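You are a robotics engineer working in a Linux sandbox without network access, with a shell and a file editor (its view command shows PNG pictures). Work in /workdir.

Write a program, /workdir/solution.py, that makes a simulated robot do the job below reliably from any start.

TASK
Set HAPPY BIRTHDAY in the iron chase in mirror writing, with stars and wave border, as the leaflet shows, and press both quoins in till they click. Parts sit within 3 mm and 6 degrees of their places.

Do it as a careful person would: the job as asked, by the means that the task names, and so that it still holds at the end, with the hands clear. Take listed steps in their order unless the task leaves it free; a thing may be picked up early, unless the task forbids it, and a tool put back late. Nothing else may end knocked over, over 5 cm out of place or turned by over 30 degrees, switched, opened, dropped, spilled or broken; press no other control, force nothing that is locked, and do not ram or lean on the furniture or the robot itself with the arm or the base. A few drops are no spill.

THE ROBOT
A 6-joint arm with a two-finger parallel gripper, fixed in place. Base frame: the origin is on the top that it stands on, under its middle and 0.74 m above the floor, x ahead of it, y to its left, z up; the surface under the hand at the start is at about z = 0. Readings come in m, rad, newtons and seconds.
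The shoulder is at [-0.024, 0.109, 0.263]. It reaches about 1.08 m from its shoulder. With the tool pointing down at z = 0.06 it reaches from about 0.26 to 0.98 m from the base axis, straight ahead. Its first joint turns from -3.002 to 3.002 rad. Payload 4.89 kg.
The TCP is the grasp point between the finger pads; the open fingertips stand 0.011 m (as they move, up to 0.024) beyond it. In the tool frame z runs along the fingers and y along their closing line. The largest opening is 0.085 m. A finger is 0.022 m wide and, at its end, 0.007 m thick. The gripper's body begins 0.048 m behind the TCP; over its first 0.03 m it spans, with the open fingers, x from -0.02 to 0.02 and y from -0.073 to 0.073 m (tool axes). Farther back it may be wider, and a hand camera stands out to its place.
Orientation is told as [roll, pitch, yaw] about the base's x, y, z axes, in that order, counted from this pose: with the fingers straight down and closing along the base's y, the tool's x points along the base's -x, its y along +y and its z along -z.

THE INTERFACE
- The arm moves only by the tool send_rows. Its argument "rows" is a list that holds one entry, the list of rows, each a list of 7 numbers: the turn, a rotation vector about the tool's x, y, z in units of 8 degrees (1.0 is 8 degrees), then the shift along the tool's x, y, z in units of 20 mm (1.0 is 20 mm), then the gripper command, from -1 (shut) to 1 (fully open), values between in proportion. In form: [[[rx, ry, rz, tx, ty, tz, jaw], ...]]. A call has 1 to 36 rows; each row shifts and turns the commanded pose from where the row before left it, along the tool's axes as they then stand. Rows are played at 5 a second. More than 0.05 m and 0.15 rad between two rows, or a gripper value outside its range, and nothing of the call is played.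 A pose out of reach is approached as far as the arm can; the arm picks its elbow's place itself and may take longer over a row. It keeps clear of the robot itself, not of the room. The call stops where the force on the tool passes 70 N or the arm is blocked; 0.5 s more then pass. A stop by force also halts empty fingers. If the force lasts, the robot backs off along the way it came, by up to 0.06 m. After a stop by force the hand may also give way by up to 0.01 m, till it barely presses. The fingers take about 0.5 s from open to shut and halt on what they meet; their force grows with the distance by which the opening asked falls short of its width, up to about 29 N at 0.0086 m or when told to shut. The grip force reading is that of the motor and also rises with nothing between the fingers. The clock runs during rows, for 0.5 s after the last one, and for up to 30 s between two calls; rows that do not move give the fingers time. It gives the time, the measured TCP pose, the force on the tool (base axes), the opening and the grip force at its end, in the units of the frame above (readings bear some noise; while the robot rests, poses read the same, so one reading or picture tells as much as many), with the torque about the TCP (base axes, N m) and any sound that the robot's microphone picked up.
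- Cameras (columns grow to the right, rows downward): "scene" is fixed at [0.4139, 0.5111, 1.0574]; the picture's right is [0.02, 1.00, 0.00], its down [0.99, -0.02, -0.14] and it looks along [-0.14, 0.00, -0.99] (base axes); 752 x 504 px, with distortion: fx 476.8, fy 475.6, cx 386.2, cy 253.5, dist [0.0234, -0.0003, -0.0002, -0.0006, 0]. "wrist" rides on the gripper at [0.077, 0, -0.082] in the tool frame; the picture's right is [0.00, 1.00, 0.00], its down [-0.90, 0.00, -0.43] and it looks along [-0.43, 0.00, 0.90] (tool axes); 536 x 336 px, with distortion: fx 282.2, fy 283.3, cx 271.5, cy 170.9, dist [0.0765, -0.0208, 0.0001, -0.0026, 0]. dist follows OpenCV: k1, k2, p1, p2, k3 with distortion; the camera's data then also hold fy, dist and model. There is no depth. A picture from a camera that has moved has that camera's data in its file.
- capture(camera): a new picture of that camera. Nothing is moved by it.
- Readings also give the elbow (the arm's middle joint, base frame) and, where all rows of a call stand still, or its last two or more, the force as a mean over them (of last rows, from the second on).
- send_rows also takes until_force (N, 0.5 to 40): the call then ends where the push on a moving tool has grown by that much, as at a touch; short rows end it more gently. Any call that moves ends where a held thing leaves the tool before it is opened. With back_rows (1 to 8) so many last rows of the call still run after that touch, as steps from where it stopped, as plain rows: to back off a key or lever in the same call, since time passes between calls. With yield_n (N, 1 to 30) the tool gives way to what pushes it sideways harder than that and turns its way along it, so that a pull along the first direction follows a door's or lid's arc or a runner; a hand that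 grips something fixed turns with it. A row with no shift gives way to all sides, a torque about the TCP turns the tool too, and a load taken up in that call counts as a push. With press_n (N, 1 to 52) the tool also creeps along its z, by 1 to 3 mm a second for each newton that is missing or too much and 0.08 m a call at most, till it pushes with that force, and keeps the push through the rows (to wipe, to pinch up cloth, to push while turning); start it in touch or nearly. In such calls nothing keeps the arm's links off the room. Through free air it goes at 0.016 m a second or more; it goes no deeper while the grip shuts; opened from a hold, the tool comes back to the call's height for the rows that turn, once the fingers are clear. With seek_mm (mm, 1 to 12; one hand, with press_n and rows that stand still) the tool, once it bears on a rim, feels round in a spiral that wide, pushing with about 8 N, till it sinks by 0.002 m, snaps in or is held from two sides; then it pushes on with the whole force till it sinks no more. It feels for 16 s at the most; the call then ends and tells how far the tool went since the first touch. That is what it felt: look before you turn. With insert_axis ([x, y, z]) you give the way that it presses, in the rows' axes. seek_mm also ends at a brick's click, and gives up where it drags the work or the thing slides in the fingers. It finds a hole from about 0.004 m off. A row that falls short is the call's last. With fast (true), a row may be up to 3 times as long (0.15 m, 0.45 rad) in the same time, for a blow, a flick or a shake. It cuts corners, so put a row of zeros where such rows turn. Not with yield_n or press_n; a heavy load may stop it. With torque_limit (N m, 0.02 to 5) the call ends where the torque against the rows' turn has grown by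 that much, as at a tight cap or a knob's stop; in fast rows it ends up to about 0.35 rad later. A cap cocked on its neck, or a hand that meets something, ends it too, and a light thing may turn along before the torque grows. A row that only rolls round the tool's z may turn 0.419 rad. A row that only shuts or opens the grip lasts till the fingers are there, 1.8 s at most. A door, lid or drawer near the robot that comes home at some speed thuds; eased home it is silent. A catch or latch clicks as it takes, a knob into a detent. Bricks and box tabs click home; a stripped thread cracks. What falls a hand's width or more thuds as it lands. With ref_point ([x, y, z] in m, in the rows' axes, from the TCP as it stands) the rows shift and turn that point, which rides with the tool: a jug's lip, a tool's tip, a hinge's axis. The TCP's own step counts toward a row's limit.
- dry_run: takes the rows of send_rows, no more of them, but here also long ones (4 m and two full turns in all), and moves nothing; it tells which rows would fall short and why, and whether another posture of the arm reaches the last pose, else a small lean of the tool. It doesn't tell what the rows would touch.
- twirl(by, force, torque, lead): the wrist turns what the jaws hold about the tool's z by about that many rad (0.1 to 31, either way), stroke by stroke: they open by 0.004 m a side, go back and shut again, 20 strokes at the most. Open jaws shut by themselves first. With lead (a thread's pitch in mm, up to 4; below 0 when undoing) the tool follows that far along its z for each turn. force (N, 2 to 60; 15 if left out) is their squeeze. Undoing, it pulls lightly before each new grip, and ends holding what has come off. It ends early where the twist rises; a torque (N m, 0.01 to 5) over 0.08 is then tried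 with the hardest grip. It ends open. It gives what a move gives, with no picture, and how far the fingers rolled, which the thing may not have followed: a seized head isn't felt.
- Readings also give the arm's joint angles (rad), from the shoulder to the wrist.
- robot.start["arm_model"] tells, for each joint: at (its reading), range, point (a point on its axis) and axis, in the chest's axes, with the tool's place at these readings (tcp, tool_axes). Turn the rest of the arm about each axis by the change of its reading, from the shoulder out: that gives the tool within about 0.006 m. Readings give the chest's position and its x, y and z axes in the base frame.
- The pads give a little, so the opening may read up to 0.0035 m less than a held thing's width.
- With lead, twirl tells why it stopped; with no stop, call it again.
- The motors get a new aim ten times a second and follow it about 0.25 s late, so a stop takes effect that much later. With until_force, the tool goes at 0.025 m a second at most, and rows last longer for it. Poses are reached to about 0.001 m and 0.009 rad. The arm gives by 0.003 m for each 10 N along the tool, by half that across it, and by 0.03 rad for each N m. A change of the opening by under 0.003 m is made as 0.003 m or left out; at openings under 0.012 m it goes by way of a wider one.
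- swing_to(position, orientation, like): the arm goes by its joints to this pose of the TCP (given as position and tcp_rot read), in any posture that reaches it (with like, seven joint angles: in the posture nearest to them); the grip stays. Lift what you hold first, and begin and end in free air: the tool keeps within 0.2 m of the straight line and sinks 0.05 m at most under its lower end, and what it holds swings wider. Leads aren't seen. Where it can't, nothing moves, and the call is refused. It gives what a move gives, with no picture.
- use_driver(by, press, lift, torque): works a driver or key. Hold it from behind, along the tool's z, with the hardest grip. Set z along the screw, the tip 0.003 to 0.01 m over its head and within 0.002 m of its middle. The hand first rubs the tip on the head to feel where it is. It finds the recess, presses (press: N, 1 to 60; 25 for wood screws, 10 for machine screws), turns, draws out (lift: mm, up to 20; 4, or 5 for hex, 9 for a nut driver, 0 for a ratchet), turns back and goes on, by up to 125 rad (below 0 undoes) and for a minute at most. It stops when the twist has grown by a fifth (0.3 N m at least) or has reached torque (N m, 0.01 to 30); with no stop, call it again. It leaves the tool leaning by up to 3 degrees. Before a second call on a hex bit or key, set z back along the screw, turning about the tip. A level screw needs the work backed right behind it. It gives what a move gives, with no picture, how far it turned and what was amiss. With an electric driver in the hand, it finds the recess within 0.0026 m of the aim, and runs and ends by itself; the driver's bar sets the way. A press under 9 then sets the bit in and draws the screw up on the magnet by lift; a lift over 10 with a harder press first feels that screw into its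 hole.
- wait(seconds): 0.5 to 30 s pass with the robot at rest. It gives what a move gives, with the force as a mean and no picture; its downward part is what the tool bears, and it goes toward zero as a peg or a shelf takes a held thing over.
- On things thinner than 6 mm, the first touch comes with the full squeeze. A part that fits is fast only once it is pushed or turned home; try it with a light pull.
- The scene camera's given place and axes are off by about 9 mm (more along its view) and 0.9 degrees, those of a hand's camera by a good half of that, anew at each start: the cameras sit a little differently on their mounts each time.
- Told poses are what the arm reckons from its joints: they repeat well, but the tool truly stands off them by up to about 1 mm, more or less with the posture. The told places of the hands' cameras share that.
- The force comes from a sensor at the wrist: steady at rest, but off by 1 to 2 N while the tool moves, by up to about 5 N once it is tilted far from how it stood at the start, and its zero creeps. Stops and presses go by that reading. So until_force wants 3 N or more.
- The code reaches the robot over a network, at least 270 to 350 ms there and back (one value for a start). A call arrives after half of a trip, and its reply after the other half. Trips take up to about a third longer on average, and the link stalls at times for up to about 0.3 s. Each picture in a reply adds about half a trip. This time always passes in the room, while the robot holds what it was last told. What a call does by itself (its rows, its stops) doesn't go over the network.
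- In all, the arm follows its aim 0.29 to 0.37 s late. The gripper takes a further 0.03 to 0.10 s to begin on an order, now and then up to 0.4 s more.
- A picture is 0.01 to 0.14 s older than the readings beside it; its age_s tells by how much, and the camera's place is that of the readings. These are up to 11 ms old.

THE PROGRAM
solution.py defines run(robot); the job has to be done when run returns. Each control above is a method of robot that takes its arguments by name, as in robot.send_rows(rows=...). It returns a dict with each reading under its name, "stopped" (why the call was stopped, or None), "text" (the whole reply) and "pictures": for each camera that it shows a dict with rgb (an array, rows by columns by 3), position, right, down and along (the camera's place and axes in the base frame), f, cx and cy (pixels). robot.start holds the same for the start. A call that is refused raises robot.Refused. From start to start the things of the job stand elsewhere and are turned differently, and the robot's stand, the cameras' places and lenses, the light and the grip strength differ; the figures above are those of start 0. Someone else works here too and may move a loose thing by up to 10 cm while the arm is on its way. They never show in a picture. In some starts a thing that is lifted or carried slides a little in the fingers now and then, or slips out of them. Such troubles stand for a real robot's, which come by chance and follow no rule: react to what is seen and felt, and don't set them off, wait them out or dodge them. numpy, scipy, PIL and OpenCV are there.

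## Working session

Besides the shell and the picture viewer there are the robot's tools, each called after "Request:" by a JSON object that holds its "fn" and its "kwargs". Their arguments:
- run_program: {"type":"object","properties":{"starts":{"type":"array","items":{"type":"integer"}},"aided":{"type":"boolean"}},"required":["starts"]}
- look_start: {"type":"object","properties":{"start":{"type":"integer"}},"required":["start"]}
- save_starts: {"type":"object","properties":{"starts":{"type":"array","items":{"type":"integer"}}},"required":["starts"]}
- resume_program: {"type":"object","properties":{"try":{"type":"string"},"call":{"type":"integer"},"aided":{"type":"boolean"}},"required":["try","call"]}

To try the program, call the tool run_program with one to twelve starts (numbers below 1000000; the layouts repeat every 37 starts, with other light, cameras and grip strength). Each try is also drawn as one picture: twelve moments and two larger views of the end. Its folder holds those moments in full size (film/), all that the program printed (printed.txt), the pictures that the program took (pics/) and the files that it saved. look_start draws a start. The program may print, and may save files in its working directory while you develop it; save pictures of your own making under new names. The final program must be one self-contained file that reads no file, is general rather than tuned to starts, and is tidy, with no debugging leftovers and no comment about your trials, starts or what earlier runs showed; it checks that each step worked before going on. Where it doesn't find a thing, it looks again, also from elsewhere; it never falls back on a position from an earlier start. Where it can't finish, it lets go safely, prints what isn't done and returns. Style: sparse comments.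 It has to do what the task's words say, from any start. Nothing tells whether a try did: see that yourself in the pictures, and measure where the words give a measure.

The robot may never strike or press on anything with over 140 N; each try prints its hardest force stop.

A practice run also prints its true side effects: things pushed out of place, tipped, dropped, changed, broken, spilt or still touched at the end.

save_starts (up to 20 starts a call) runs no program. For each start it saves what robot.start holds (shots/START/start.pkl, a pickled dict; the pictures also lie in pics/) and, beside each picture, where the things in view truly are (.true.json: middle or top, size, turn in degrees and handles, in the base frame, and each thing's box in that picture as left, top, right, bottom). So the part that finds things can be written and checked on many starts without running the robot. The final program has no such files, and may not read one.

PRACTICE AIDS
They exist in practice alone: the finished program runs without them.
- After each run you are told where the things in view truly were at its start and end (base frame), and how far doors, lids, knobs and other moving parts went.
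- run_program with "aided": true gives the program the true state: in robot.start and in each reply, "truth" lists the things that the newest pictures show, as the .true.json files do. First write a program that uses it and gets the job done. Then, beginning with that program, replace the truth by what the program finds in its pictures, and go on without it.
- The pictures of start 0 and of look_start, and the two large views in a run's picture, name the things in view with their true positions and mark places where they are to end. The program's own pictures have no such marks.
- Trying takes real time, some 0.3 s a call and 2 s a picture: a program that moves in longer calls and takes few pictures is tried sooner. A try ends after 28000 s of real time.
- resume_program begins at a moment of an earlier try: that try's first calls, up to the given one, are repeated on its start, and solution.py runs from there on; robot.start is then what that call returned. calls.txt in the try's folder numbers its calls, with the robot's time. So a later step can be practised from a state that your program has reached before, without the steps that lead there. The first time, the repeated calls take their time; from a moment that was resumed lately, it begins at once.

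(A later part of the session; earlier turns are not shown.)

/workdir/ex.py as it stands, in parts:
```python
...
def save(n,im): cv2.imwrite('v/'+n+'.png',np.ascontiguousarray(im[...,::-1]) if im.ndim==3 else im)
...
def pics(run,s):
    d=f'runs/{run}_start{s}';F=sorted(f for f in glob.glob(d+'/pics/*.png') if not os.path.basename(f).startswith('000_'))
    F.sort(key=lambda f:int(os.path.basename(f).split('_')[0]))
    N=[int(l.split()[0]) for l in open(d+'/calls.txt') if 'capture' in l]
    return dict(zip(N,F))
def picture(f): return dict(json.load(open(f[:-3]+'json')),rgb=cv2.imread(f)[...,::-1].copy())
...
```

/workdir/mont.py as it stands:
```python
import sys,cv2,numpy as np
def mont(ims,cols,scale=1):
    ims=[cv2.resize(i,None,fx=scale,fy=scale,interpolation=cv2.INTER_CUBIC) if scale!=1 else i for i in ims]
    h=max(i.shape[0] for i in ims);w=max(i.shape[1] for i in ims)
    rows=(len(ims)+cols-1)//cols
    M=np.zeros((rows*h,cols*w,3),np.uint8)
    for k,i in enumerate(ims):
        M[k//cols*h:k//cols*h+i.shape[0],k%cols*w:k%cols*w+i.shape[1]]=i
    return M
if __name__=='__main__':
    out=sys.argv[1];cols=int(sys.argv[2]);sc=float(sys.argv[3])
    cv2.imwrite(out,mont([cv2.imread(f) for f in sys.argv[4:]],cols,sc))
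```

```bash
cd /workdir; cat runs/011_start3/printed.txt | cut -c1-170
```

```text
Trying another viewpoint: no free path
69 part <wave e0.53 v3 sure flat [0.63, 0.63, 0.63, 0.49]> [-0.3 95.2 16. ] [   0.   -0. 1000.]
69 part <A e0.78 L0.97 v2 sure flat > [155.7 -92.   16. ] [   0.    0. 1000.]
69 part <P e0.66 L0.97 v3 sure flat > [-129.3  -16.7   16. ] [   0.    0. 1000.]
69 part <S e0.61 L0.96 v2 sure flat > [-165.1  -84.8   16. ] [  -0.   -0. 1000.]
69 part <N e0.58 L0.95 v5 flat > [164.5 -20.   16. ] [  -0.   -0. 1000.]
69 part <E e0.58 L0.93 v5 sure flat > [221.7 -19.8  16. ] [  -0.   -0. 1000.]
69 part <B e0.83 L0.98 v1 sure flat > [164.9  45.3  16. ] [   0.   -0. 1000.]
69 part <quoin e0.61 v3 sure flat [0.66, 0.54, 0.5, 0.36]> [156.1 139.9  13.5] [1000.    0.   -0.]
69 part <Y e0.88 L0.98 v2 sure flat > [237.7  50.8  16. ] [   0.    0. 1000.]
69 part <* e0.62 L0.96 v2 sure flat > [304.6  95.7  16. ] [   0.    0. 1000.]
69 part <R e0.63 L0.96 v3 sure flat > [316.7 -11.9  16. ] [  -0.   -0. 1000.]
69 part <quoin e0.55 v4 sure flat [0.62, 0.53, 0.35, 0.32]> [ -7.9 136.4  13.5] [1000.    0.   -0.]
69 part <A e0.79 L0.96 v4 sure flat > [ 224.6 -106.9   16. ] [  -0.    0. 1000.]
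69 part <H e0.56 L0.91 v5 flat > [347.7 -95.9  16. ] [   0.   -0. 1000.]
69 part <H e0.89 L0.99 v1 sure flat > [-125.9  105.8   16. ] [  -0.   -0. 1000.]
69 part <* e0.72 L0.96 v2 sure flat > [-289.3  140.1   16. ] [   0.    0. 1000.]
69 part <I e0.82 L0.98 v3 sure flat > [-326.5   11.2   16. ] [  -0.    0. 1000.]
69 part <P e0.94 L0.98 v1 sure flat > [-282.4 -117.    16. ] [  -0.   -0. 1000.]
69 part <?15 e0.41 v3 sure [0.53, 0.41, 0.4, 0.4]> [-379.3   20.4    5.8] [-947.9 -295.9 -118. ]
69 part <T e0.79 L0.97 v3 sure flat > [-366.1  -75.8   16. ] [   0.    0. 1000.]
71 confirm * True <* e0.71 L0.95 v1 flat > [ 0.  -0.   3.   0.5  0.1  0. ]
73 grip 34.0m 34.0m [-0.  -4.  -1.7  0.9 -0.6  0.1]
76 inspect True <* e0.47 L0.85 v1 > [-0.  18.5 -0.1] [ 0.5 -0.5  1. ]
76 chase 0.43 [-7.7  3.4 -1.9 -0.6  0.3  0.4]
77 steer [-0.6 -0.4  0. ]
78 steer [-0.2  0.3 -0. ]
79 steer [-0.2  0.3 -0. ]
81 sink True -0.3m [-4.6  0.5] [0.4, 1.1, 0.7]
83 slide True 0.7m [-160.7  685.2  802.9]
86 seated * True <* e0.65 L0.96 v1 > [  5.5 -18.4   8.7  -0.5  -0.    0.7] 0.47
86 shift <H e0.56 L0.91 v5 flat > [   0.   -0. 1000.] lean 0.98 0.98 to [   0.    0. 1000.] [-210.   90.   16.]
88 confirm H True <H e0.87 L0.92 v1 flat > [-0.   0.  -1.5 -0.   0.6 -0. ]
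90 grip 17.9m 18.0m [ 1.9 -3.5 -0.7  0.6 -0.4 -0.5]
93 inspect True <H e0.58 L0.76 v1 > [ 0.  20.9 -0. ] [-1.9  0.   2.6]
99 staged <H e0.82 L0.98 v1 sure flat > [-2.1  2.  -0.4 -0.3 -0.1 -1. ]
101 confirm H True <H e0.78 L0.92 v1 flat > [ 0.   0.   1.8 -0.5 -0.2 -0. ]
103 grip 34.0m 34.0m [-0.   2.   5.4  0.1  0.3 -0. ]
106 inspect True <H e0.55 L0.80 v1 > [ 0.  55.3 -0. ] [ 1.7  0.8 -1.6]
106 chase 0.38 [-3.9  9.3 -0.3  0.3 -0.2 -0.4]
110 inspect True <H e0.67 L0.83 v1 > [-0.2  3.1  0.2] [-1.9 -0.5  2.3]
110 chase 0.38 [-0.1  3.2  0.2 -0.2 -0.1  0.2]
111 steer [ 0.2 -0.  -0. ]
112 sink True 1.2m [-4.9  0.6] [-0.3, 0.8, 1.2]
114 slide True 0.9m [-1.3  0.6  0.8]
117 seated H True <H e0.91 L0.98 v1 > [ -0.3 -38.   -6.   -0.8   0.3   0.5] 0.38
119 confirm A True <A e0.82 L0.97 v1 flat > [-0.   0.  -3.8  0.   0.2  0. ]
121 grip 34.0m 34.0m [ 4.   0.   3.4 -0.3  0.5 -0.3]
Looking again: stopped in row 4: the held thing left the tool; the commanded pose is now the measured one
122 trouble 308.50
140 part <wave e0.53 v3 sure flat [0.63, 0.63, 0.63, 0.49]> [-0.3 95.2 16. ] [   0.   -0. 1000.]
140 part <P e0.66 L0.93 v3 sure flat > [-129.   -17.2   16. ] [   0.    0. 1000.]
140 part <S e0.61 L0.93 v2 sure flat > [-164.8  -85.1   16. ] [  -0.   -0. 1000.]
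140 part <E e0.58 L0.94 v5 sure flat > [221.8 -20.   16. ] [  -0.   -0. 1000.]
140 part <B e0.83 L0.97 v1 sure flat > [164.6  44.9  16. ] [   0.   -0. 1000.]
140 part <quoin e0.61 v3 sure flat [0.66, 0.54, 0.5, 0.36]> [156.1 139.9  13.5] [1000.    0.   -0.]
140 part <Y e0.88 L0.98 v2 sure flat > [237.7  50.8  16. ] [   0.    0. 1000.]
140 part <* e0.62 L0.96 v2 sure flat > [304.6  95.7  16. ] [   0.    0. 1000.]
140 part <R e0.63 L0.96 v3 sure flat > [316.6 -12.1  16. ] [  -0.   -0. 1000.]
140 part <quoin e0.55 v4 sure flat [0.62, 0.53, 0.35, 0.32]> [ -7.9 136.4  13.5] [1000.    0.   -0.]
140 part <A e0.79 L0.97 v4 sure flat > [ 224.7 -106.9   16. ] [  -0.   -0. 1000.]
140 part <H e0.89 L0.99 v1 sure flat > [-125.9  105.8   16. ] [  -0.   -0. 1000.]
140 part <I e0.82 L0.98 v3 sure flat > [-326.5   11.2   16. ] [  -0.    0. 1000.]
140 part <P e0.94 L0.98 v1 sure flat > [-282.4 -117.    16. ] [  -0.   -0. 1000.]
140 part <?15 e0.41 v3 sure [0.53, 0.41, 0.4, 0.4]> [-379.3   20.4    5.8] [-947.9 -295.9 -118. ]
140 part <T e0.79 L0.97 v3 sure flat > [-366.1  -75.8   16. ] [   0.    0. 1000.]
140 part <A e0.75 L0.96 v3 sure flat > [156.4 -93.2  16. ] [  -0.    0. 1000.]
140 part <N e0.63 L0.96 v5 flat > [164.6 -20.   16. ] [  -0.    0. 1000.]
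142 confirm A True <A e0.84 L0.98 v1 flat > [0.  0.  0.5 0.2 0.3 0. ]
144 grip 34.0m 34.0m [2.  0.  2.6 0.5 0.  0.1]
147 inspect True <A e0.63 L0.75 v1 > [-0.2 18.   0.2] [ 0.4 -0.4  1.2]
147 chase 0.60 [-13.4  -7.1  -1.7   0.4   0.4   0.8]
148 steer [0.5 0.  0. ]
149 sink True 7.6m [-4.2  0.3] [-0.2, 0.7, 0.8]
151 slide True 0.7m [-1.8 -0.   0.3]
154 seated A True <A e0.73 L0.91 v1 > [ 4.4 -5.   5.6 -2.4  0.2  0.4] 0.62
156 confirm P True <P e0.89 L0.97 v1 flat > [-0.  -0.   3.1 -0.6  0.2 -0. ]
158 grip 34.0m 34.0m [-2.   2.   4.2  0.2  0.8  0.1]
161 inspect False <P e0.51 L0.66 v1 > [-0.  75.6  0.1] [-2.2  0.2  4.1]
161 chase 0.37 [-5.6 -4.  -3.   0.2 -0.3 -0.7]
165 inspect False <P e0.56 L0.66 v1 > [ 0.1 73.  -0.1] [0.6 0.3 1.3]
165 chase 0.38 [-1.4 -1.4  0.5 -0.1  0.3  0.1]
169 inspect False <P e0.52 L0.66 v1 > [-0.  86.5  0.1] [0.3 0.5 1.3]
169 chase 0.38 [-0.8 -0.7 -0.3  0.   0.  -0.1]
170 steer [-0.1 -0.2 -0. ]
171 sink True 4.1m [-3.9 -0.1] [-0.4, 0.4, 1.4]
173 slide True 1.9m [-1.7  0.7  0.7]
174 slide True 1.4m [-3.1  1.5  0.5]
177 seated P True <P e0.87 L0.99 v1 > [  2.1 -17.7   3.6  -1.1   0.1  -0.3] 0.44
177 shift <P e0.94 L0.98 v1 sure flat > [  -0.   -0. 1000.] lean 1.00 1.00 to [   0.    0. 1000.] [-120.   -0.   16.]
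179 confirm P True <P e0.91 L0.99 v1 flat > [-0.  -0.  -4.4  0.   0.  -0. ]
181 grip 19.1m 19.0m [-0.   0.   2.5 -0.5  0.5  0.9]
184 inspect True <P e0.70 L0.90 v1 > [ 0.   5.2 -0.1] [-0.9  0.2  0.9]
190 staged <P e0.92 L0.98 v1 sure flat > [ 0.2  0.  -1.9  0.1 -0.6 -1.2]
192 confirm P True <P e0.72 L0.93 v1 flat > [-0.   0.   0.8 -0.6 -0.   0. ]
194 grip 34.0m 34.0m [-0.   2.   3.1  0.1 -0.4  0.1]
197 inspect True <P e0.51 L0.81 v1 > [ 0.  51.4 -0. ] [-0.1  0.3 -0.4]
197 chase 0.40 [ 0.3 -6.9  2.5 -0.6  0.1  0.2]
198 steer [-0.5  0.3  0. ]
199 steer [-0.5  0.2  0. ]
200 sink True 2.0m [-3.5  0.4] [-0.2, 0.3, 1.0]
202 slide True 1.1m [-1.9  0.   0.3]
205 seated P True <P e0.95 L0.99 v1 > [-0.9  1.9 -7.3  0.3  0.1 -0.2] 0.50
207 confirm Y True <Y e0.86 L0.98 v1 flat > [ 0.  -0.  -1.7 -0.2 -0.3 -0. ]
209 grip 34.0m 34.0m [-0.  -4.  -3.7 -0.1  0.3  0.2]
212 inspect True <Y e0.61 L0.82 v1 > [ 0.1 51.2 -0.1] [-0.1 -0.1  0.8]
212 chase 0.37 [-5.2 -8.9  0.9  0.6  0.1  0.3]
213 steer [-0.3 -0.2  0. ]
214 sink True 1.2m [-3.6  0.1] [-0.4, 0.5, 1.5]
216 slide True 0.7m [-1.7 -0.3  0.1]
219 seated Y True <Y e0.91 L0.99 v1 > [  9.  -16.6  -5.4  -0.2  -0.2   0.1] 0.42
219 shift <* e0.62 L0.96 v2 sure flat > [   0.    0. 1000.] lean 0.98 0.98 to [   0.    0. 1000.] [-120.   -0.   16.]
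221 confirm * True <* e0.74 L0.97 v1 flat > [-0.   0.  -1.9  0.4 -0.  -0. ]
223 grip 34.0m 34.0m [ 1.7  1.5 -1.9 -0.3  0.1 -0.3]
226 inspect True <* e0.35 L0.85 v1 > [ 0.  22.5 -0. ] [-0.2  0.5  0.1]
232 staged <* e0.72 L0.99 v1 sure flat > [-4.9  0.5  0.8  0.2 -0.9  0.8]
234 confirm * True <* e0.75 L0.98 v1 flat > [ 0.   0.  -4.6  0.3  0.2  0. ]
236 grip 34.0m 34.0m [-5.   0.  -0.2 -0.1  0.1  0.1]
239 inspect True <* e0.61 L0.83 v1 > [-0.1  5.7 -0. ] [ 0.8 -0.3  1.3]
239 chase 0.59 [ 5.9  2.6 -0.1  1.  -0.1  1. ]
240 steer [-0.1 -0.5  0. ]
241 steer [ 0.  -0.5  0. ]
242 steer [0.1 0.4 0. ]
244 sink True 9.8m [-4.2 -0.2] [-0.3, 0.3, 0.9]
245 seek None 0.3m [-7.6  0.9]
247 slide True 7.8m [1.1 0.2 2.9]
248 slide True 1.0m [-0.1  0.1  2.8]
251 seated * True <* e0.69 L0.96 v1 > [-1.5 -3.8 -1.6 -0.8  0.5  0.3] 0.59
Looking again: the arm fell short
252 trouble 601.90
270 part <wave e0.53 v3 sure flat [0.63, 0.63, 0.63, 0.49]> [-0.9 95.2 16. ] [   0.   -0. 1000.]
270 part <S e0.61 L0.94 v2 sure flat > [-165.2  -85.3   16. ] [  -0.   -0. 1000.]
270 part <E e0.58 L0.91 v5 sure flat > [221.5 -19.8  16. ] [  -0.   -0. 1000.]
270 part <B e0.83 L0.95 v1 sure flat > [164.4  44.9  16. ] [   0.   -0. 1000.]
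270 part <quoin e0.61 v3 sure flat [0.66, 0.54, 0.5, 0.36]> [155.9 140.   13.5] [1000.    0.   -0.]
270 part <R e0.63 L0.95 v3 sure flat > [316.4 -11.9  16. ] [  -0.   -0. 1000.]
270 part <quoin e0.55 v4 sure flat [0.62, 0.53, 0.35, 0.32]> [ -7.7 136.1  13.5] [1000.    0.   -0.]
270 part <A e0.79 L0.88 v4 sure flat > [ 223.8 -106.8   16. ] [  -0.   -0. 1000.]
270 part <H e0.89 L0.99 v1 sure flat > [-125.9  105.8   16. ] [  -0.   -0. 1000.]
270 part <I e0.82 L0.98 v3 sure flat > [-326.5   11.2   16. ] [  -0.    0. 1000.]
270 part <?15 e0.41 v3 sure [0.53, 0.41, 0.4, 0.4]> [-379.3   20.4    5.8] [-947.9 -295.9 -118. ]
270 part <T e0.79 L0.97 v3 sure flat > [-366.1  -75.8   16. ] [   0.    0. 1000.]
270 part <N e0.57 L0.95 v5 flat > [164.3 -20.2  16. ] [  -0.   -0. 1000.]
272 confirm B True <B e0.89 L0.96 v1 flat > [-0.  -0.   1.5 -0.6 -0.   0. ]
274 grip 34.0m 34.0m [-2.  -2.  -0.2  0.6  0.4 -0.5]
277 inspect True <B e0.69 L0.89 v1 > [ 0.1 47.1 -0.1] [-0.4  0.4  3.1]
277 chase 0.39 [-1.6 -3.  -2.5 -0.4 -0.2  0.6]
278 steer [-0.9 -0.1 -0. ]
279 sink True 8.9m [-3.3  0.2] [-0.6, 1.2, 0.9]
280 seek stopped in row 3: it sank and bears again, or is held from two sides; the commanded pose is now the measured one -0.8m [-2.6  0.4]
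282 slide True -0.4m [-1.   0.5 -0.3]
285 seated B True <B e0.87 L0.92 v1 > [  0.4 -39.2   8.9   0.3   0.5   0.3] 0.61
287 confirm I True <I e0.95 L0.98 v1 flat > [ 0.   0.   2.3  0.5  0.2 -0. ]
289 grip 34.0m 34.0m [ 2.  -2.   2.8 -0.7  0.  -0.5]
292 inspect True <I e0.86 L0.91 v1 > [ 0.  16.4 -0. ] [-0.2  0.4 -0.2]
292 chase 0.77 [ 3.4 -1.5 -1.3  0.7 -0.1 -0. ]
293 steer [ 0.5  0.6 -0. ]
294 steer [ 0.  -0.5 -0. ]
295 steer [ 0.1 -0.5 -0. ]
297 sink True 10.9m [-3.4 -1. ] [-0.4, 0.7, 0.4]
298 seek stopped in row 3: it sank and bears again, or is held from two sides; the commanded pose is now the measured one -0.2m [-5.3  1.6]
300 slide True -0.1m [-1.4  0.3  0.3]
303 seated I True <I e0.93 L0.99 v1 > [ 3.1 -4.4  8.6  0.1  0.9 -0.8] 0.80
305 confirm R True <R e0.87 L0.98 v1 flat > [-0.  -0.  -3.7 -0.2 -0.3  0. ]
307 grip 34.0m 34.0m [ 3.   0.   2.  -0.4  0.   0.7]
310 inspect True <R e0.64 L0.77 v1 > [ 0.  37.7  0. ] [-0.5 -0.2  1.5]
310 chase 0.62 [-6.5  2.   0.6  0.1 -0.1  0.5]
311 steer [-0.1  0.7  0. ]
312 steer [-0.5 -0.1  0. ]
313 sink False -1.3m [-3.3  0. ] [-0.3, 1.5, 3.1]
315 slide True -0.3m [-2.1  0.1 -0. ]
318 seated R True <R e0.80 L0.98 v1 > [  6.4 -46.8   8.1  -0.8   0.6   0.6] 0.70
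318 shift <T e0.79 L0.97 v3 sure flat > [   0.    0. 1000.] lean 0.98 0.98 to [   0.    0. 1000.] [-120.   -0.   16.]
320 confirm T True <T e0.85 L0.99 v1 flat > [ 0.  -0.   6.4 -0.3 -0.4 -0. ]
322 grip 15.2m 15.0m [ 0.2 -1.5 -1.1 -0.2 -0.1  0.8]
325 inspect True <T e0.49 L0.85 v1 > [-0.1  4.9 -0. ] [-1.7  0.6  2.5]
331 staged <T e0.92 L0.99 v1 sure flat > [-0.9 -1.9  0.3  0.5 -0.2 -2.6]
333 confirm T True <T e0.90 L0.98 v1 flat > [-0.  -0.   1.9 -0.1 -0.2  0. ]
335 grip 34.0m 34.0m [ 4.   0.   2.4  0.3  0.7 -0.2]
338 inspect True <T e0.70 L0.84 v1 > [-0.4 36.5  0.5] [-0.7  0.5  0.2]
338 chase 0.71 [-5.6  0.5  1.2  0.   0.1 -0.1]
339 steer [-0.5  0.3  0. ]
340 steer [-0.5  0.3  0. ]
341 steer [0.5 0.1 0. ]
342 sink True -0.4m [-4.2  0.5] [-0.5, 0.1, 0.7]
344 slide True -0.1m [-2.   0.9 -0. ]
347 seated T True <T e0.94 L0.99 v1 > [ 9.1 -3.8 -4.5 -0.9  0.1 -0.1] 0.58
347 shift <H e0.89 L0.99 v1 sure flat > [  -0.   -0. 1000.] lean 0.98 0.98 to [   0.    0. 1000.] [-120.   -0.   16.]
349 confirm H True <H e0.87 L0.97 v1 flat > [ 0.  -0.   1.8  0.4  0.4 -0. ]
351 grip 17.9m 18.0m [-2.5 -3.5  2.8  0.4 -0.4 -0.4]
354 inspect True <H e0.67 L0.84 v1 > [ 0.  18.3  0.2] [-1.   0.4  1.7]
368 staged <H e0.61 L0.94 v5 flat > [-2.7 -2.9  2.4  0.4  0.5 -1.5]
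370 confirm H True <H e0.74 L0.93 v1 flat > [-0.   0.   3.7 -0.4  0.1 -0. ]
372 grip 34.0m 34.0m [-0.   0.   1.   0.1  0.4 -0.1]
375 inspect False <H e0.59 L0.75 v1 > [ 0.1 39.2 -0.1] [0.2 0.8 0.7]
375 chase 0.73 [ 2.8 -2.7 -1.6 -0.2  0.  -0.3]
376 steer [0.3 0.2 0. ]
377 sink True 10.2m [-4.4 -0.1] [-0.4, 0.9, 1.4]
378 seek stopped in row 3: it sank and bears again, or is held from two sides; the commanded pose is now the measured one 0.6m [-4.   0.3]
380 slide True -0.3m [-1.5  0.9  0.3]
383 seated H True <H e0.94 L0.99 v1 > [  2.1 -21.4   0.1  -0.3   0.2  -0.1] 0.70
383 shift <?15 e0.41 v3 sure [0.53, 0.41, 0.4, 0.4]> [-947.9 -295.9 -118. ] lean 0.98 0.98 to [-1000.     0.     0.] [-180.   90.   12.]
385 confirm ? True <?15 e0.44 v1 > [29.  -5.9 -4.5 -0.8  2.6 -0.4]
387 grip 20.5m 23.0m [ 2.2  1.6 -2.7  0.2 -0.1  0.2]
390 inspect True <?15 e0.68 v1 > [ -0.1 103.3  -0. ] [-0.6 -1.   0.3]
396 staged <Y e0.87 L0.99 v1 sure flat > [1.7 1.  2.8 1.8 0.3 0.1]
Looking again: 'D' is not found
396 trouble 937.50
Trying another viewpoint: no free path
436 part <wave e0.53 v3 sure flat [0.63, 0.63, 0.63, 0.49]> [ 0.1 95.6 16. ] [   0.   -0. 1000.]
436 part <S e0.61 L0.96 v2 sure flat > [-165.3  -85.1   16. ] [  -0.   -0. 1000.]
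436 part <E e0.58 L0.91 v5 sure flat > [221.8 -20.   16. ] [  -0.   -0. 1000.]
436 part <quoin e0.61 v3 sure flat [0.66, 0.54, 0.5, 0.36]> [155.7 140.3  13.5] [1000.    0.    0.]
436 part <quoin e0.55 v4 sure flat [0.62, 0.53, 0.35, 0.32]> [ -8.3 136.7  13.5] [1000.    0.   -0.]
436 part <A e0.79 L0.96 v4 sure flat > [ 225. -107.   16.] [  -0.   -0. 1000.]
436 part <Y e0.87 L0.98 v1 sure flat > [-180.6   88.    16. ] [  -0.    0. 1000.]
436 part <N e0.54 L0.94 v5 flat > [164.7 -20.3  16. ] [  -0.    0. 1000.]
Looking again: 'D' is not found
436 trouble 1025.50
478 part <wave e0.53 v3 sure flat [0.63, 0.63, 0.63, 0.49]> [ 0.3 94.8 16. ] [   0.   -0. 1000.]
478 part <S e0.61 L0.96 v2 sure flat > [-164.9  -85.1   16. ] [  -0.   -0. 1000.]
478 part <E e0.58 L0.93 v5 sure flat > [222. -20.  16.] [  -0.   -0. 1000.]
478 part <quoin e0.61 v3 sure flat [0.66, 0.54, 0.5, 0.36]> [156.6 140.   13.5] [1000.    0.   -0.]
478 part <quoin e0.55 v4 sure flat [0.62, 0.53, 0.35, 0.32]> [ -7.5 136.6  13.5] [1000.    0.   -0.]
478 part <A e0.79 L0.96 v4 sure flat > [ 224.9 -107.2   16. ] [  -0.   -0. 1000.]
478 part <Y e0.87 L0.99 v1 sure flat > [-180.1   87.8   16. ] [  -0.    0. 1000.]
478 part <N e0.53 L0.94 v5 flat > [164.5 -20.4  16. ] [  -0.   -0. 1000.]
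478 part <D e0.85 L0.90 v1 sure flat > [ -88.5 -178.4    7. ] [   0.    0. 1000.]
480 confirm D True <D e0.91 L0.92 v1 flat > [-0.  -0.  -4.1 -0.4 -0.5  0. ]
482 grip 34.0m 34.0m [-2.  -2.   0.5 -0.1  0.   0.1]
485 inspect True <D e0.64 L0.83 v1 > [-0.1 63.1  0.1] [-0.   0.3 -0.2]
485 chase 0.57 [-3.9  1.1  1.8 -0.3  0.2  0.1]
486 steer [0.4 0.1 0. ]
487 sink True 10.5m [-4.3 -0.1] [-0.4, 0.9, 0.6]
488 seek stopped in row 3: it sank and bears again, or is held from two sides; the commanded pose is now the measured one 0.1m [-3.7  0.9]
490 slide True 0.4m [-2.7  1.  -0.3]
493 seated D True <D e0.87 L0.99 v1 > [ -4.7 -20.    5.4  -0.6   0.6  -0.6] 0.62
495 confirm A True <A e0.85 L0.97 v1 flat > [-0.  -0.   1.3 -0.3  0.2 -0. ]
497 grip 34.0m 34.0m [ 3.  -2.   4.1 -0.3 -0.1  0.6]
500 inspect True <A e0.58 L0.76 v1 > [ 0.1 55.3 -0.2] [ 0.5  0.3 -0. ]
500 chase 0.58 [ 2.6 -7.2 -3.9  0.6 -0.1  0.3]
501 steer [-0.2  0.1  0. ]
502 sink True 10.6m [-3.8 -0.1] [-0.2, 1.5, 0.9]
503 seek stopped in row 3: it sank and bears again, or is held from two sides; the commanded pose is now the measured one 0.6m [-4.1  0.7]
505 slide True 1.3m [-1.7  0.8  0.4]
508 seated A True <A e0.86 L0.99 v1 > [  2.7 -31.9  16.3  -2.4   0.7  -0.1] 0.58
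510 confirm Y True <Y e0.74 L0.96 v1 flat > [-0.   0.   1.9 -0.1 -0.2 -0. ]
512 grip 34.0m 34.0m [ 2.   1.  -1.6 -0.3 -0.3  0.4]
515 inspect True <Y e0.72 L0.94 v1 > [ 0.1 75.  -0.2] [-0.8 -0.5  0.5]
515 chase 0.53 [-0.5 -8.4 -2.6 -1.4 -0.5  0.5]
516 steer [-0.2  0.1  0. ]
517 sink True 10.1m [-3.7 -0.3] [-0.6, 0.6, 1.0]
518 seek stopped in row 3: it sank and bears again, or is held from two sides; the commanded pose is now the measured one 0.1m [-3.8  0.6]
520 slide True -0.4m [-3.   0.5  0.4]
523 seated Y True <Y e0.89 L0.99 v1 > [-2.3  1.4  3.7 -3.   0.7 -0.4] 0.62
523 shift <wave e0.53 v3 sure flat [0.63, 0.63, 0.63, 0.49]> [   0.   -0. 1000.] lean 0.77 0.77 to [   0.    0. 1000.] [-180.   60.   16.]
525 confirm wave True <wave e0.66 v1 flat > [ 0.  -0.   0.4  1.8  0.2  0. ]
527 grip 16.8m 17.0m [ 1.6  5.1 -0.5  0.5 -0.2 -0.5]
530 inspect False <wave e0.14 v1 > [0.1 0.8 0.1] [-0.2 -0.7 -0.4]
540 staged <wave e0.49 v3 sure flat [0.63, 0.63, 0.3, 0.28]> [ 2.3  2.   1.9  0.1 -0.1  3.5]
542 confirm wave True <wave e0.55 v1 flat > [-0.   0.   2.2 -0.7 -0.2 -0. ]
544 grip 16.8m 17.0m [ 2.   2.   3.3  0.2 -0.1 -0.1]
547 inspect True <wave e0.72 v1 > [ 0.  -0.   1.1] [-0.7  0.1  0.4]
547 chase 0.60 [-9.4 -3.1  1.4 -0.8  0.6  0.2]
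548 steer [-0.   0.2  0. ]
549 sink False 5.6m [-2.9 -0.6] [-0.3, 0.5, -0.1]
550 slide False -1.8m [-3.1  1.3  0.7]
551 level False [-0.3  6.4 -3.8  1.4 -0.3  5. ] [-0.11, -0.02, 0.02]
552 down [-0.3 -1.6 -2.8  1.3 -0.2 -1. ] [-0.16, -0.06, 0.02]
555 seated wave False <wave e0.21 v1 > [-0.4 19.5 -0.2  0.2 -0.4 -0.5] 0.67
Looking again: 'wave' does not sit in its place
555 trouble 1284.40
573 part <S e0.61 L0.95 v2 sure flat > [-165.   -85.4   16. ] [  -0.   -0. 1000.]
573 part <E e0.58 L0.88 v5 sure flat > [221.5 -20.1  16. ] [  -0.   -0. 1000.]
573 part <quoin e0.61 v3 sure flat [0.66, 0.54, 0.5, 0.36]> [156.6 140.   13.5] [1000.    0.   -0.]
573 part <quoin e0.55 v4 sure flat [0.62, 0.53, 0.35, 0.32]> [ -7.5 136.6  13.5] [1000.    0.   -0.]
573 part <N e0.60 L0.96 v5 flat > [164.6 -20.3  16. ] [  -0.   -0. 1000.]
573 shift <quoin e0.61 v3 sure flat [0.66, 0.54, 0.5, 0.36]> [1000.    0.   -0.] lean 0.87 0.50 to [   0.    0. 1000.] [-120.    60.    15.5]
575 confirm quoin True <quoin e0.75 v1 flat > [-19.6  -0.    0.    0.    0.3   1.1]
577 grip 34.0m 34.0m [-1.2 -2.4  1.3  0.5 -0.6  0.2]
580 inspect True <quoin e0.88 v1 > [ 0.  -1.3 -0. ] [-0.3  0.  -0.3]
590 staged <quoin e0.72 v3 sure flat [0.73, 0.58, 0.45, 0.36]> [-1.5 -3.1  2.4 -0.1  0.4  0.4]
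592 confirm quoin True <quoin e0.67 v1 flat > [-0.  -0.  -0.7 -0.1 -0.3  0. ]
594 grip 34.0m 34.0m [ 0.  -3.   0.2 -0.3  0.   0.5]
597 inspect True <quoin e0.40 v1 > [ 0.  17.1 -0.1] [-0.5  0.8  0.3]
597 chase 0.67 [ -7.7   1.3 -15.7  -0.1  -1.   -0.6]
598 steer [-0.  -0.9  0. ]
599 steer [0.6 0.2 0. ]
600 sink True 3.1m [-0.9  0.8] [-3.0, 2.8, 0.1]
603 seated quoin True <quoin e0.76 v1 > [ 12.1 -29.5   0.5  -0.9   0.3   1.9] 0.70
603 shift <quoin e0.55 v4 sure flat [0.62, 0.53, 0.35, 0.32]> [1000.    0.   -0.] lean 0.87 0.50 to [   0.    0. 1000.] [-120.    60.    15.5]
605 confirm quoin True <quoin e0.87 v1 flat > [-13.4  -0.    0.   -0.    0.1   1.3]
607 grip 34.0m 34.0m [-2.1 -0.4  1.6  0.4  0.4  0.3]
610 inspect True <quoin e0.91 v1 > [ 0.   0.4 -0. ] [-0.7  0.  -0.6]
620 staged <quoin e0.64 v3 sure flat [0.65, 0.54, 0.47, 0.34]> [ 1.5  0.6 -4.8 -1.   0.1  0.1]
622 confirm quoin True <quoin e0.82 v1 flat > [ 0.  -0.  -6.6  0.5 -0.3 -0. ]
624 grip 34.0m 34.0m [ 0.   5.  -0.3  0.4 -0.2 -0.4]
627 inspect True <quoin e0.66 v1 > [ 0.  65.9 -0.1] [-0.3 -0.4  1.6]
627 chase 0.80 [ 1.  11.6  8.1  0.9  0.5 -0.5]
628 steer [ 0.4 -1.5  0. ]
629 steer [-0.  -0.4  0. ]
630 steer [-0.  -0.4  0. ]
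632 sink True 2.9m [0.  0.1] [-0.1, 1.2, -0.5]
635 seated quoin True <quoin e0.80 v1 > [  4.4  -3.3 -15.5  -1.1   0.3   0.3] 0.60
638 press 10 [ 0.9  0.5 11.2] [-0.1, 1.3, 1.2] [1.0, 0.0, 0.0], [0.0, 1.0, 0.0], [0.0, 0.0, 1.0]]
stopped in row 18: the force on the tool changed by as much as was asked; the commanded pose now lies on the row's line, as far along as the tool got
639 press 20 [ 1.   0.5 11.2] [-0.1, 1.3, 1.4] [[1.0, 0.0, 0.0], [0.0, 1.0, 0.0], [0.0, 0.0, 1.0]]
stopped in row 6: the force on the tool changed by as much as was asked; the commanded pose now lies on the row's line, as far along as the tool got
640 press 30 [ 0.7  0.6 11.2] [0.0, 1.3, 1.6] [[1.0, 0.0, 0.0], [0.0, 1.0, 0.0], [0.0, 0.0, 1.0]]
stopped in row 6: the force on the tool changed by as much as was asked; the commanded pose now lies on the row's line, as far along as the tool got
641 press 40 [ 0.8  0.6 11.2] [0.1, 1.1, 1.8] [[1.0, 0.0, 0.0], [0.0, 1.0, 0.0], [0.0, 0.0, 1.0]]
stopped in row 6: the force on the tool changed by as much as was asked; the commanded pose now lies on the row's line, as far along as the tool got
Looking again: the quoin did not click
642 trouble 1505.50
done 18 0 1505.5
cpu 183 calls 642 pictures 198
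```

View /workdir/runs/011_start3/film.png

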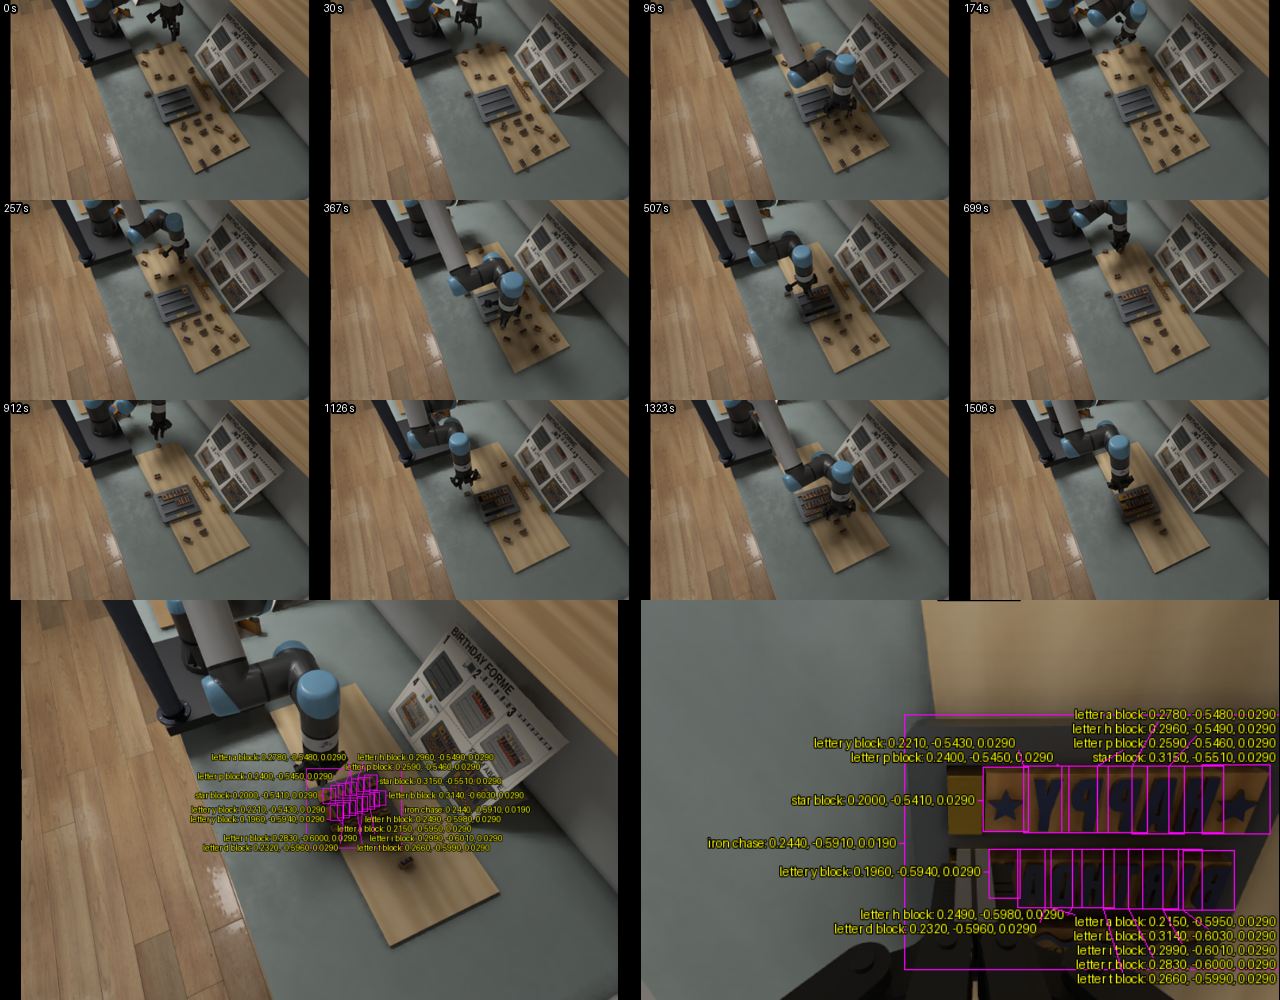

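```bash
cd /workdir; sed -n '104,112p;160,173p;250,254p' runs/011_start3/calls.txt | cut -c1-330; ls runs/012_start3; cat runs/011_start0/printed.txt | grep -v " part " | cut -c1-150 | grep -v -e steer -e confirm -e " grip" | head -150
```

```text
104 275.6 s send_rows
105 279.0 s send_rows
106 279.4 s capture
107 281.8 s send_rows
108 283.4 s send_rows
109 284.6 s send_rows
110 284.9 s capture
111 287.5 s send_rows
112 291.7 s send_rows
160 407.6 s send_rows
161 408.0 s capture
162 410.3 s send_rows
163 411.9 s send_rows
164 413.1 s send_rows
165 413.5 s capture
166 415.9 s send_rows
167 417.4 s send_rows
168 418.6 s send_rows
169 418.9 s capture
170 421.4 s send_rows
171 425.0 s send_rows
172 426.2 s send_rows
173 428.1 s send_rows
250 597.8 s send_rows
251 598.2 s capture
252 601.9 s send_rows
253 606.1 s send_rows
254 606.5 s capture
calls.txt
film
film.png
pics
printed.txt
solution.py
101 inspect True <* e0.53 L0.82 v1 > [ 0.1 21.9 -0.1] [-0.5  0.2 -0.5]
101 chase 0.59 [-2.9 -6.2  4.3  0.8  0.9  0.9]
105 sink True 0.2m [-4.  -0.3] [0.0, 0.1, 1.3]
107 slide True 1.6m [-140.   282.3  201.8]
108 slide True 1.5m [-1.1  1.1 -0.3]
111 seated * True <* e0.59 L0.93 v1 > [18.3 -4.1 -7.8 -1.4 -0.6  0.5] 0.67
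118 inspect True <H e0.55 L0.77 v1 > [-0.3 53.3  0.5] [-1.9  0.2  1.2]
118 chase 0.66 [-10.7   3.3  -2.5  -2.4   0.2  -0.5]
123 sink True 0.1m [-3.1  0. ] [0.5, -0.1, 0.9]
125 slide True 1.1m [-634.5  -73.5  402.6]
128 seated H True <H e0.55 L0.83 v1 > [ 4.4  2.2  6.  -1.2 -0.4 -1. ] 0.68
135 inspect True <A e0.58 L0.84 v1 > [-0.  23.7  0. ] [ 0.4 -0.7 -0.3]
135 chase 0.45 [ 6.7  7.2 -6.5  0.7  0.4  1.1]
137 sink True 10.2m [-3.8  0.1] [0.6, -0.9, 0.6]
138 seek stopped in row 3: it sank and bears again, or is held from two sides; the commanded pose is now the measured one -0.6m [-3.3 -1.1]
140 slide True 0.6m [-1.1 -0.6  0.3]
143 seated A True <A e0.71 L0.97 v1 > [  3.9 -29.9  24.3  -1.   -0.6  -1.2] 0.47
150 inspect True <P e0.72 L0.86 v1 > [-0.  53.4  0.1] [-1.4  0.3  1.8]
150 chase 0.61 [ -4.  -25.9  13.2   1.3  -0.6  -1.3]
155 sink True 7.5m [-4.2  0.3] [0.8, -0.3, 1.0]
157 slide True 1.0m [-1.2  0.1  0.5]
160 seated P False <P e0.17 L0.57 v1 > [  3.5  -0.7 -43.1  -2.7  -1.9   0.1] 0.67
Looking again: 'P' does not sit in its place
160 trouble 402.10
185 inspect True <P e0.37 L0.78 v1 > [-0.1 50.3  0.1] [ 0.1 -0.5  0.3]
185 chase 0.49 [-6.  -0.4 -7.7  0.4  0.1 -0.7]
188 sink True 1.7m [-3.4 -0.2] [0.6, 0.5, 0.1]
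190 slide True 0.8m [-982.8  262.1  914. ]
193 seated P True <P e0.77 L0.99 v1 > [ -4.  -12.8  -9.9  -0.1  -0.4  -1.1] 0.51
200 inspect True <Y e0.66 L0.87 v1 > [ 0.1 35.1 -0.1] [-0.3  0.5 -0.2]
200 chase 0.63 [ 4.  -4.   5.   0.2  0.5  1.2]
203 sink True 9.5m [-5.  -0.3] [0.4, 0.1, 0.9]
204 seek None -1.0m [-11.6  -0.2]
206 slide True 11.5m [-0.3 -1.   1.5]
207 slide True -0.3m [-1.2  0.3  0.6]
210 seated Y True <Y e0.76 L0.94 v1 > [ 2.8 -1.7 -0.1 -2.  -0.8 -1.2] 0.66
210 shift <* e0.59 L0.96 v3 sure flat > [   0.    0. 1000.] lean 0.98 0.98 to [   0.    0. 1000.] [-180.   90.   16.]
217 inspect True <* e0.70 L0.78 v1 > [ 0.1 30.1 -0.1] [-0.8  0.6  0.8]
223 staged <* e0.63 L0.99 v1 sure flat > [ 1.1  0.1 -1.5 -0.6 -0.   0.2]
230 inspect True <* e0.50 L0.93 v1 > [-0.  14.5  0.1] [-0.9  0.5 -0.1]
230 chase 0.70 [-0.5 -6.1 -0.3  0.  -0.1  0.6]
234 sink True 8.4m [-4. -0.] [0.5, 0.1, 0.8]
235 seek stopped in row 3: it sank and bears again, or is held from two sides; the commanded pose is now the measured one -1.7m [-3.7 -0.8]
237 slide True 1.9m [-1.7 -0.1  0.5]
238 slide True 1.3m [-3.   0.4  0.5]
241 seated * True <* e0.64 L0.95 v1 > [10.7  7.7 13.8 -2.8 -0.7  0.3] 0.71
248 inspect False <B e0.55 L0.72 v1 > [ 0.2  3.8 -0.3] [-0.5  0.   1.1]
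248 chase 0.67 [-14.3  -1.9   5.8  -0.7  -1.4  -2.3]
250 sink False -1.1m [-3.8  0.2] [0.7, -0.2, 0.5]
252 slide True 2.9m [-496.  -642.7  592.3]
253 slide True 2.6m [-1.2 -0.4 -0. ]
256 seated B True <B e0.61 L0.82 v1 > [10.9  3.9 10.8 -1.   0.3  0.4] 0.58
263 inspect True <I e0.61 L0.91 v1 > [-0.1 -8.   0. ] [-0.6 -1.2  0.6]
263 chase 0.68 [-1.2  1.3  1.1 -1.3 -0.   0.1]
265 sink True 8.7m [-3.7 -0.4] [-0.2, -0.1, 0.3]
266 seek None -1.8m [-11.3  -1.3]
268 slide True 11.3m [0.8 1.3 1.4]
269 slide False -1.1m [-3.7  0.6  0.8]
272 seated I True <I e0.78 L0.98 v1 > [ 1.9 -3.1 -2.2  0.4  0.2 -1.3] 0.61
272 shift <R e0.76 L0.95 v1 sure flat > [   0.    0. 1000.] lean 0.98 0.98 to [   0.    0. 1000.] [-180.   90.   16.]
279 inspect True <R e0.58 L0.92 v1 > [-0.1 -0.2 -0.1] [-1.1  0.3  0.5]
287 staged <R e0.59 L0.94 v2 sure flat > [-2.2  3.9  1.   0.7 -0.1 -0.1]
294 inspect True <R e0.46 L0.76 v1 > [ 0.3 49.7 -0.4] [-0.1 -0.1  0.3]
294 chase 0.69 [ 0.  -1.5 -0.1 -0.2 -0.2  0.1]
296 sink True 8.6m [-3.7  0.6] [-0.7, 0.6, -0.1]
297 seek stopped in row 3: it sank and bears again, or is held from two sides; the commanded pose is now the measured one -0.5m [-4.3  1. ]
299 slide True 0.1m [-1.3 -0.9 -0. ]
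302 seated R True <R e0.82 L0.97 v1 > [ -3.  -31.2   1.5  -0.4   0.5   0.3] 0.73
309 inspect True <T e0.75 L0.85 v1 > [ 0.  -0.5 -0.1] [-0.7  0.  -0.3]
309 chase 0.66 [14.8 -2.7  1.  -0.3 -0.4  0.2]
311 sink True 9.2m [-3.   0.9] [-1.1, 0.8, -0.6]
312 seek stopped in row 3: it sank and bears again, or is held from two sides; the commanded pose is now the measured one -0.3m [-3.1  1.2]
314 slide True -0.7m [-2.  -0.3 -0.4]
317 seated T True <T e0.81 L0.94 v1 > [ 4.6  0.2 -7.4 -0.1  0.2 -0.7] 0.66
324 inspect True <H e0.47 L0.88 v1 > [-0.2 -8.6  0.3] [-2.  -0.2  2.2]
324 chase 0.75 [ 1.2  1.7 -0.3  0.5  0.   0. ]
326 sink True 7.1m [-3.8  0.3] [-1.5, 0.5, 0.6]
328 slide False -1.0m [-0.6  1.1 -0.4]
331 seated H True <H e0.74 L0.97 v1 > [  1.3 -28.5 -10.6  -2.2   0.4  -0.6] 0.71
338 inspect True <D e0.54 L0.91 v1 > [ 0.  -2.6  0. ] [-0.8 -0.6  0.8]
338 chase 0.71 [ 1.8 -1.   0.6  0.2  0.  -0. ]
340 sink False -0.9m [-4.4 -0.1] [-0.5, -1.0, 1.9]
342 slide False -1.2m [-2.   1.8 -0.5]
345 seated D True <D e0.87 L0.98 v1 > [-0.5 -6.2 -1.5  0.1  0.2 -1.2] 0.74
352 inspect True <A e0.51 L0.76 v1 > [ 0.1 31.9 -0.1] [ 0.6 -1.  -0.5]
352 chase 0.51 [ 1.2 -8.6 -1.7  0.4 -0.1  0.3]
354 sink True 1.0m [-4.2 -0.1] [-0.3, 0.2, -0.6]
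356 slide True 0.6m [-993.8  278.7 -393.4]
359 seated A True <A e0.74 L0.98 v1 > [ -2.4 -28.9   3.   -1.3   0.6  -0.3] 0.54
366 inspect True <Y e0.52 L0.92 v1 > [ 0.  63.9 -0.1] [ 0.5 -1.1  0.7]
366 chase 0.51 [ -2.3 -12.1   6.6  -1.    0.5   0.9]
369 sink False 0.1m [-4.2  0.1] [-1.0, -0.9, 1.6]
371 slide False 0.1m [-3.6  0.6 -0.7]
374 seated Y True <Y e0.87 L0.98 v1 > [  4.7  -5.9 -10.2  -0.8   0.6  -1.1] 0.61
381 inspect True <wave e0.78 v1 > [-0.  23.6 -0.8] [-0.3  0.4  0. ]
381 chase 0.51 [-8.6 -0.5  4.5 -0.1  0.6  0.5]
383 sink False 4.3m [-3.9 -0.3] [-1.5, 0.3, -0.8]
384 slide False -1.3m [-0.2  0.2 -1.3]
385 level False [ 2.6  1.3 -0.6  0.5 -0.   4.3] [-0.15, 0.12, 0.01]
386 down [ 1.6  2.3  0.3  1.  -0.2 -0.5] [-0.11, 0.12, 0.02]
389 seated wave True <wave e0.34 v1 > [-0.6 41.4 -3.4 -0.1 -0.3  0.6] 0.52
389 shift <quoin e0.72 v4 sure flat [0.72, 0.61, 0.44, 0.3]> [-1000.    -0.     0.] lean 0.64 0.77 to [   0.    0. 1000.] [-180.    60.    15.5]
396 inspect True <quoin e0.44 v1 > [ 0.1 16.3 -0.1] [-0.1 -0.   0.3]
406 staged <quoin e0.63 v3 sure flat [0.67, 0.55, 0.31, 0.3]> [-1.6 -1.9 -1.3  0.6 -0.2 -0.3]
Looking again: stopped in row 4: the held thing left the tool; the commanded pose is now the measured one
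411 trouble 979.50
442 inspect True <quoin e0.32 v1 > [-0.1 -3.   0.1] [0.  0.2 0.3]
442 chase 0.29 [-3.4 -8.1 -0.1  0.7  0.3  0.8]
445 sink True 4.4m [0.1 0.5] [-1.4, 0.5, -2.1]
448 seated quoin True <quoin e0.44 v1 > [  3.6  -0.6 -20.5  -1.6   0.2  -0.2] 0.40
Looking again: 'quoin' cannot be taken where it lies
448 trouble 1078.20
Looking again: 'quoin' cannot be taken where it lies
472 trouble 1154.80
Looking again: 'quoin' cannot be taken where it lies
501 trouble 1247.30
Looking again: 'quoin' cannot be taken where it lies
529 trouble 1331.70
done 17 0 1331.7
cpu 199 calls 529 pictures 172
```

```bash
cd /workdir; cat t_plan.py; echo ------; cat t_id.py; grep " part " runs/011_start0/printed.txt | tail -12 | cut -c1-150; cat stats.py | head -30
```

```text
exec(open('/workdir/ex.py').read())
import json
class R:pass
for s in map(int,sys.argv[1:]):
    st=pickle.load(open(f'shots/{s}/start.pkl','rb'));r=R();r.start=st;arm=Arm(r);b=Bench(arm);T={}
    for c in('scene','wrist'):
        for t in json.load(open(f'shots/{s}/pics/000_{c}.true.json'))['things']:T[(t['name'],tuple(t['centre']))]=t
    b.board=Board(find_board(st['pictures']['scene']));arm.room=room_boxes(b.board.pose,0)
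    ch=[t for t in T.values() if 'chase' in t['name']]
    if not ch:print(s,'no chase');continue
    b.chase=Chase(pose(turn(EZ,ch[0]['yaw']*DEG),ch[0]['centre']),[]);pl=Planner(b);out=[]
    for sl in forme():
        g=max(arm.clearance([b.chase.pose@sl.seat@pose(turn(EZ,a)@DOWN,(0,0,.025+h)) for h in(0,.055)],.034,floor=-1).min() for a in(0,np.pi));out.append(g)
    print(s,round(min(out)*1e3),apply(inv(b.board.pose),b.chase.place)[:2],apply(inv(b.board.pose),arm.model.origin)[:2])
------
exec(open('/workdir/ex.py').read())
class R:pass
for s in map(int,sys.argv[1:]):
    st,B0,log=load(s);r=R();r.start=st;arm=Arm(r);b=Bench(arm);o=b.optics
    b.board=Board(find_board(st['pictures']['scene']))
    V=b.board.views=b.views=[View(p,o,(tool_of(a),a['opening'])) for t,a,p,_ in log if t in('survey','cal')]
    learn_colours(b.views,o,b.board.pose);t0=time.time()
    calibrate(V,o,[b.board],(40,40,40,30,30,20,20,12,12,8,8,5,5,4));arm.room=room_boxes(b.board.pose,0)
    b.chase=find_chase(V,b.board.pose);calibrate(V,o,[b.board,b.chase],(4,4,3,3,2,2))
    b.views=V=V+[View(p,o,(tool_of(a),a['opening'])) for t,a,p,_ in log if t[:4]in('quoi','side')]
    for it in range(5):
        sp=b.spots()
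        if not sp:break
        for p,h,l in sp:
            if all(box_distance(x,p)>.003 for x in b.boxes()):
                W=best_views(b.views,p,b.boxes())
                b.loose.append(W and b.identify(W,p,h,l) or Part(CLUTTER,pose(p=p)))
    e0=untwist(o.error);c0=b.chase.place-st['truth'][0]['centre'];b.board.views=V
    calibrate(V,o,[b.board,b.chase]+[p for p in b.loose if p.flat and p.kind.glyph],(3,3,2,2))
    print('start',s,it,len(b.loose),round(time.time()-t0),'s',e0*1e3,untwist(o.error)*1e3,c0*1e3,(b.chase.place-st['truth'][0]['centre'])*1e3,b.chase.edges)
    D=[]
    for p in b.loose:
        if p.views:p.fit((3,2,2))
        t=min(st['truth'],key=lambda t:norm(t['centre']-p.place));d=(p.place-t['centre'])*1e3
        g=np.nanmedian(mosaic(p.views,'green',p.place+lattice((-.004,0,.004),(-.004,0,.004),(.004,))))-o.board_green if p.views else 0
        tilt=np.degrees(np.arccos(min(p.pose[2,2],1)));ok=norm(d)<12
        good=ok and norm(d)<2.5 and abs(tilt-t['tilt'])<5 and (p.kind.name.lower()==t['name'].split()[1] or p.kind.name=='*'and'star'in t['name'])
        if good:D.append(d)
        if not good and not(p.kind.name in'SEN'):print(' ',p.kind.name,round(p.kind.half[0]*2e3),'sure'if p.sure else'',len(p.views),f'g{g:.2f} z{p.place[2]*1e3:.1f} tilt{tilt:.0f} agr{p.agreement() if p.views else 0:.2f}',f'L{p.likeness():.2f}' if p.kind.glyph else '',getattr(p,'note',''),apply(inv(b.board.pose),p.place)[:2],(t['name'],d.round(1),t['tilt']) if ok else'')
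    print('  good',len(D),np.mean(D,0),np.std(D,0))
472 part <S e0.60 L0.91 v5 sure flat > [-164.4  -85.2   16. ] [  -0.    0. 1000.]
472 part <E e0.60 L0.95 v5 sure flat > [221.9 -20.   16. ] [  -0.   -0. 1000.]
472 part <N e0.61 L0.95 v5 flat > [165.6 -20.3  16. ] [   0.   -0. 1000.]
472 part <quoin e0.45 v3 sure flat [0.49, 0.39, 0.36, 0.33]> [169.6 166.6   6.5] [    0.    -0. -1000.]
501 part <S e0.60 L0.91 v5 sure flat > [-164.4  -85.2   16. ] [  -0.    0. 1000.]
501 part <E e0.60 L0.95 v5 sure flat > [221.9 -20.   16. ] [  -0.   -0. 1000.]
501 part <N e0.62 L0.95 v5 flat > [165.6 -20.3  16. ] [  -0.    0. 1000.]
501 part <quoin e0.56 v5 sure flat [0.58, 0.46, 0.39, 0.36]> [169.6 166.3   6.5] [   -0.    -0. -1000.]
529 part <S e0.60 L0.91 v5 sure flat > [-164.4  -85.2   16. ] [  -0.    0. 1000.]
529 part <E e0.60 L0.95 v5 sure flat > [221.9 -20.   16. ] [  -0.   -0. 1000.]
529 part <N e0.66 L0.95 v5 flat > [165.4 -20.1  16. ] [   0.   -0. 1000.]
529 part <quoin e0.54 v5 sure flat [0.55, 0.46, 0.43, 0.42]> [169.8 166.4   6.5] [   -0.    -0. -1000.]
import json,pickle,collections
names=collections.Counter()
for s in range(37):
    T={}
    for c in('scene','wrist'):
        for t in json.load(open(f'shots/{s}/pics/000_{c}.true.json'))['things']:
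            T[(t['name'],tuple(t['centre']))]=t
    d=pickle.load(open(f'shots/{s}/start.pkl','rb'))
    ch=[t for t in T.values() if 'chase' in t['name']]
    print(s,len(T),'tcp',d['position'],'chest',d['chest position'],d['chest axes'][0],'cam',d['pictures']['scene']['position'],d['pictures']['scene']['rgb'].shape, 'chase',[(t['centre'],t['yaw'],t['tilt']) for t in ch])
    for t in T.values():
        names[t['name'],tuple(t['size'])]+=1
        if t['tilt']>2: print('     ',t['name'],t['centre'],t['yaw'],t['tilt'],t['foot_top_z'],t['size'], [k for k in t if k not in('name','centre','size','yaw','tilt','foot_top_z','box')])
for k,v in sorted(names.items()):print(k,v)
```

```bash
cd /workdir; cat > t1.py <<'E'
exec(open('/workdir/ex.py').read())
P=pics('011',0);ks=[k for k in P if 500<k<530];print(ks)
ims=[cv2.resize(picture(P[k])['rgb'][60:280,150:390],None,fx=1.4,fy=1.4,interpolation=cv2.INTER_CUBIC) for k in ks[-10:]]
ims=[np.clip(255*(i/255.)**.7,0,255).astype(np.uint8) for i in ims]
save('a',np.vstack([np.hstack(ims[:5]),np.hstack(ims[5:10])]))
E
python3 t1.py
```

```text
[501, 503, 505, 507, 509, 511, 513, 515, 517, 519, 521, 523, 525, 527, 529]
```

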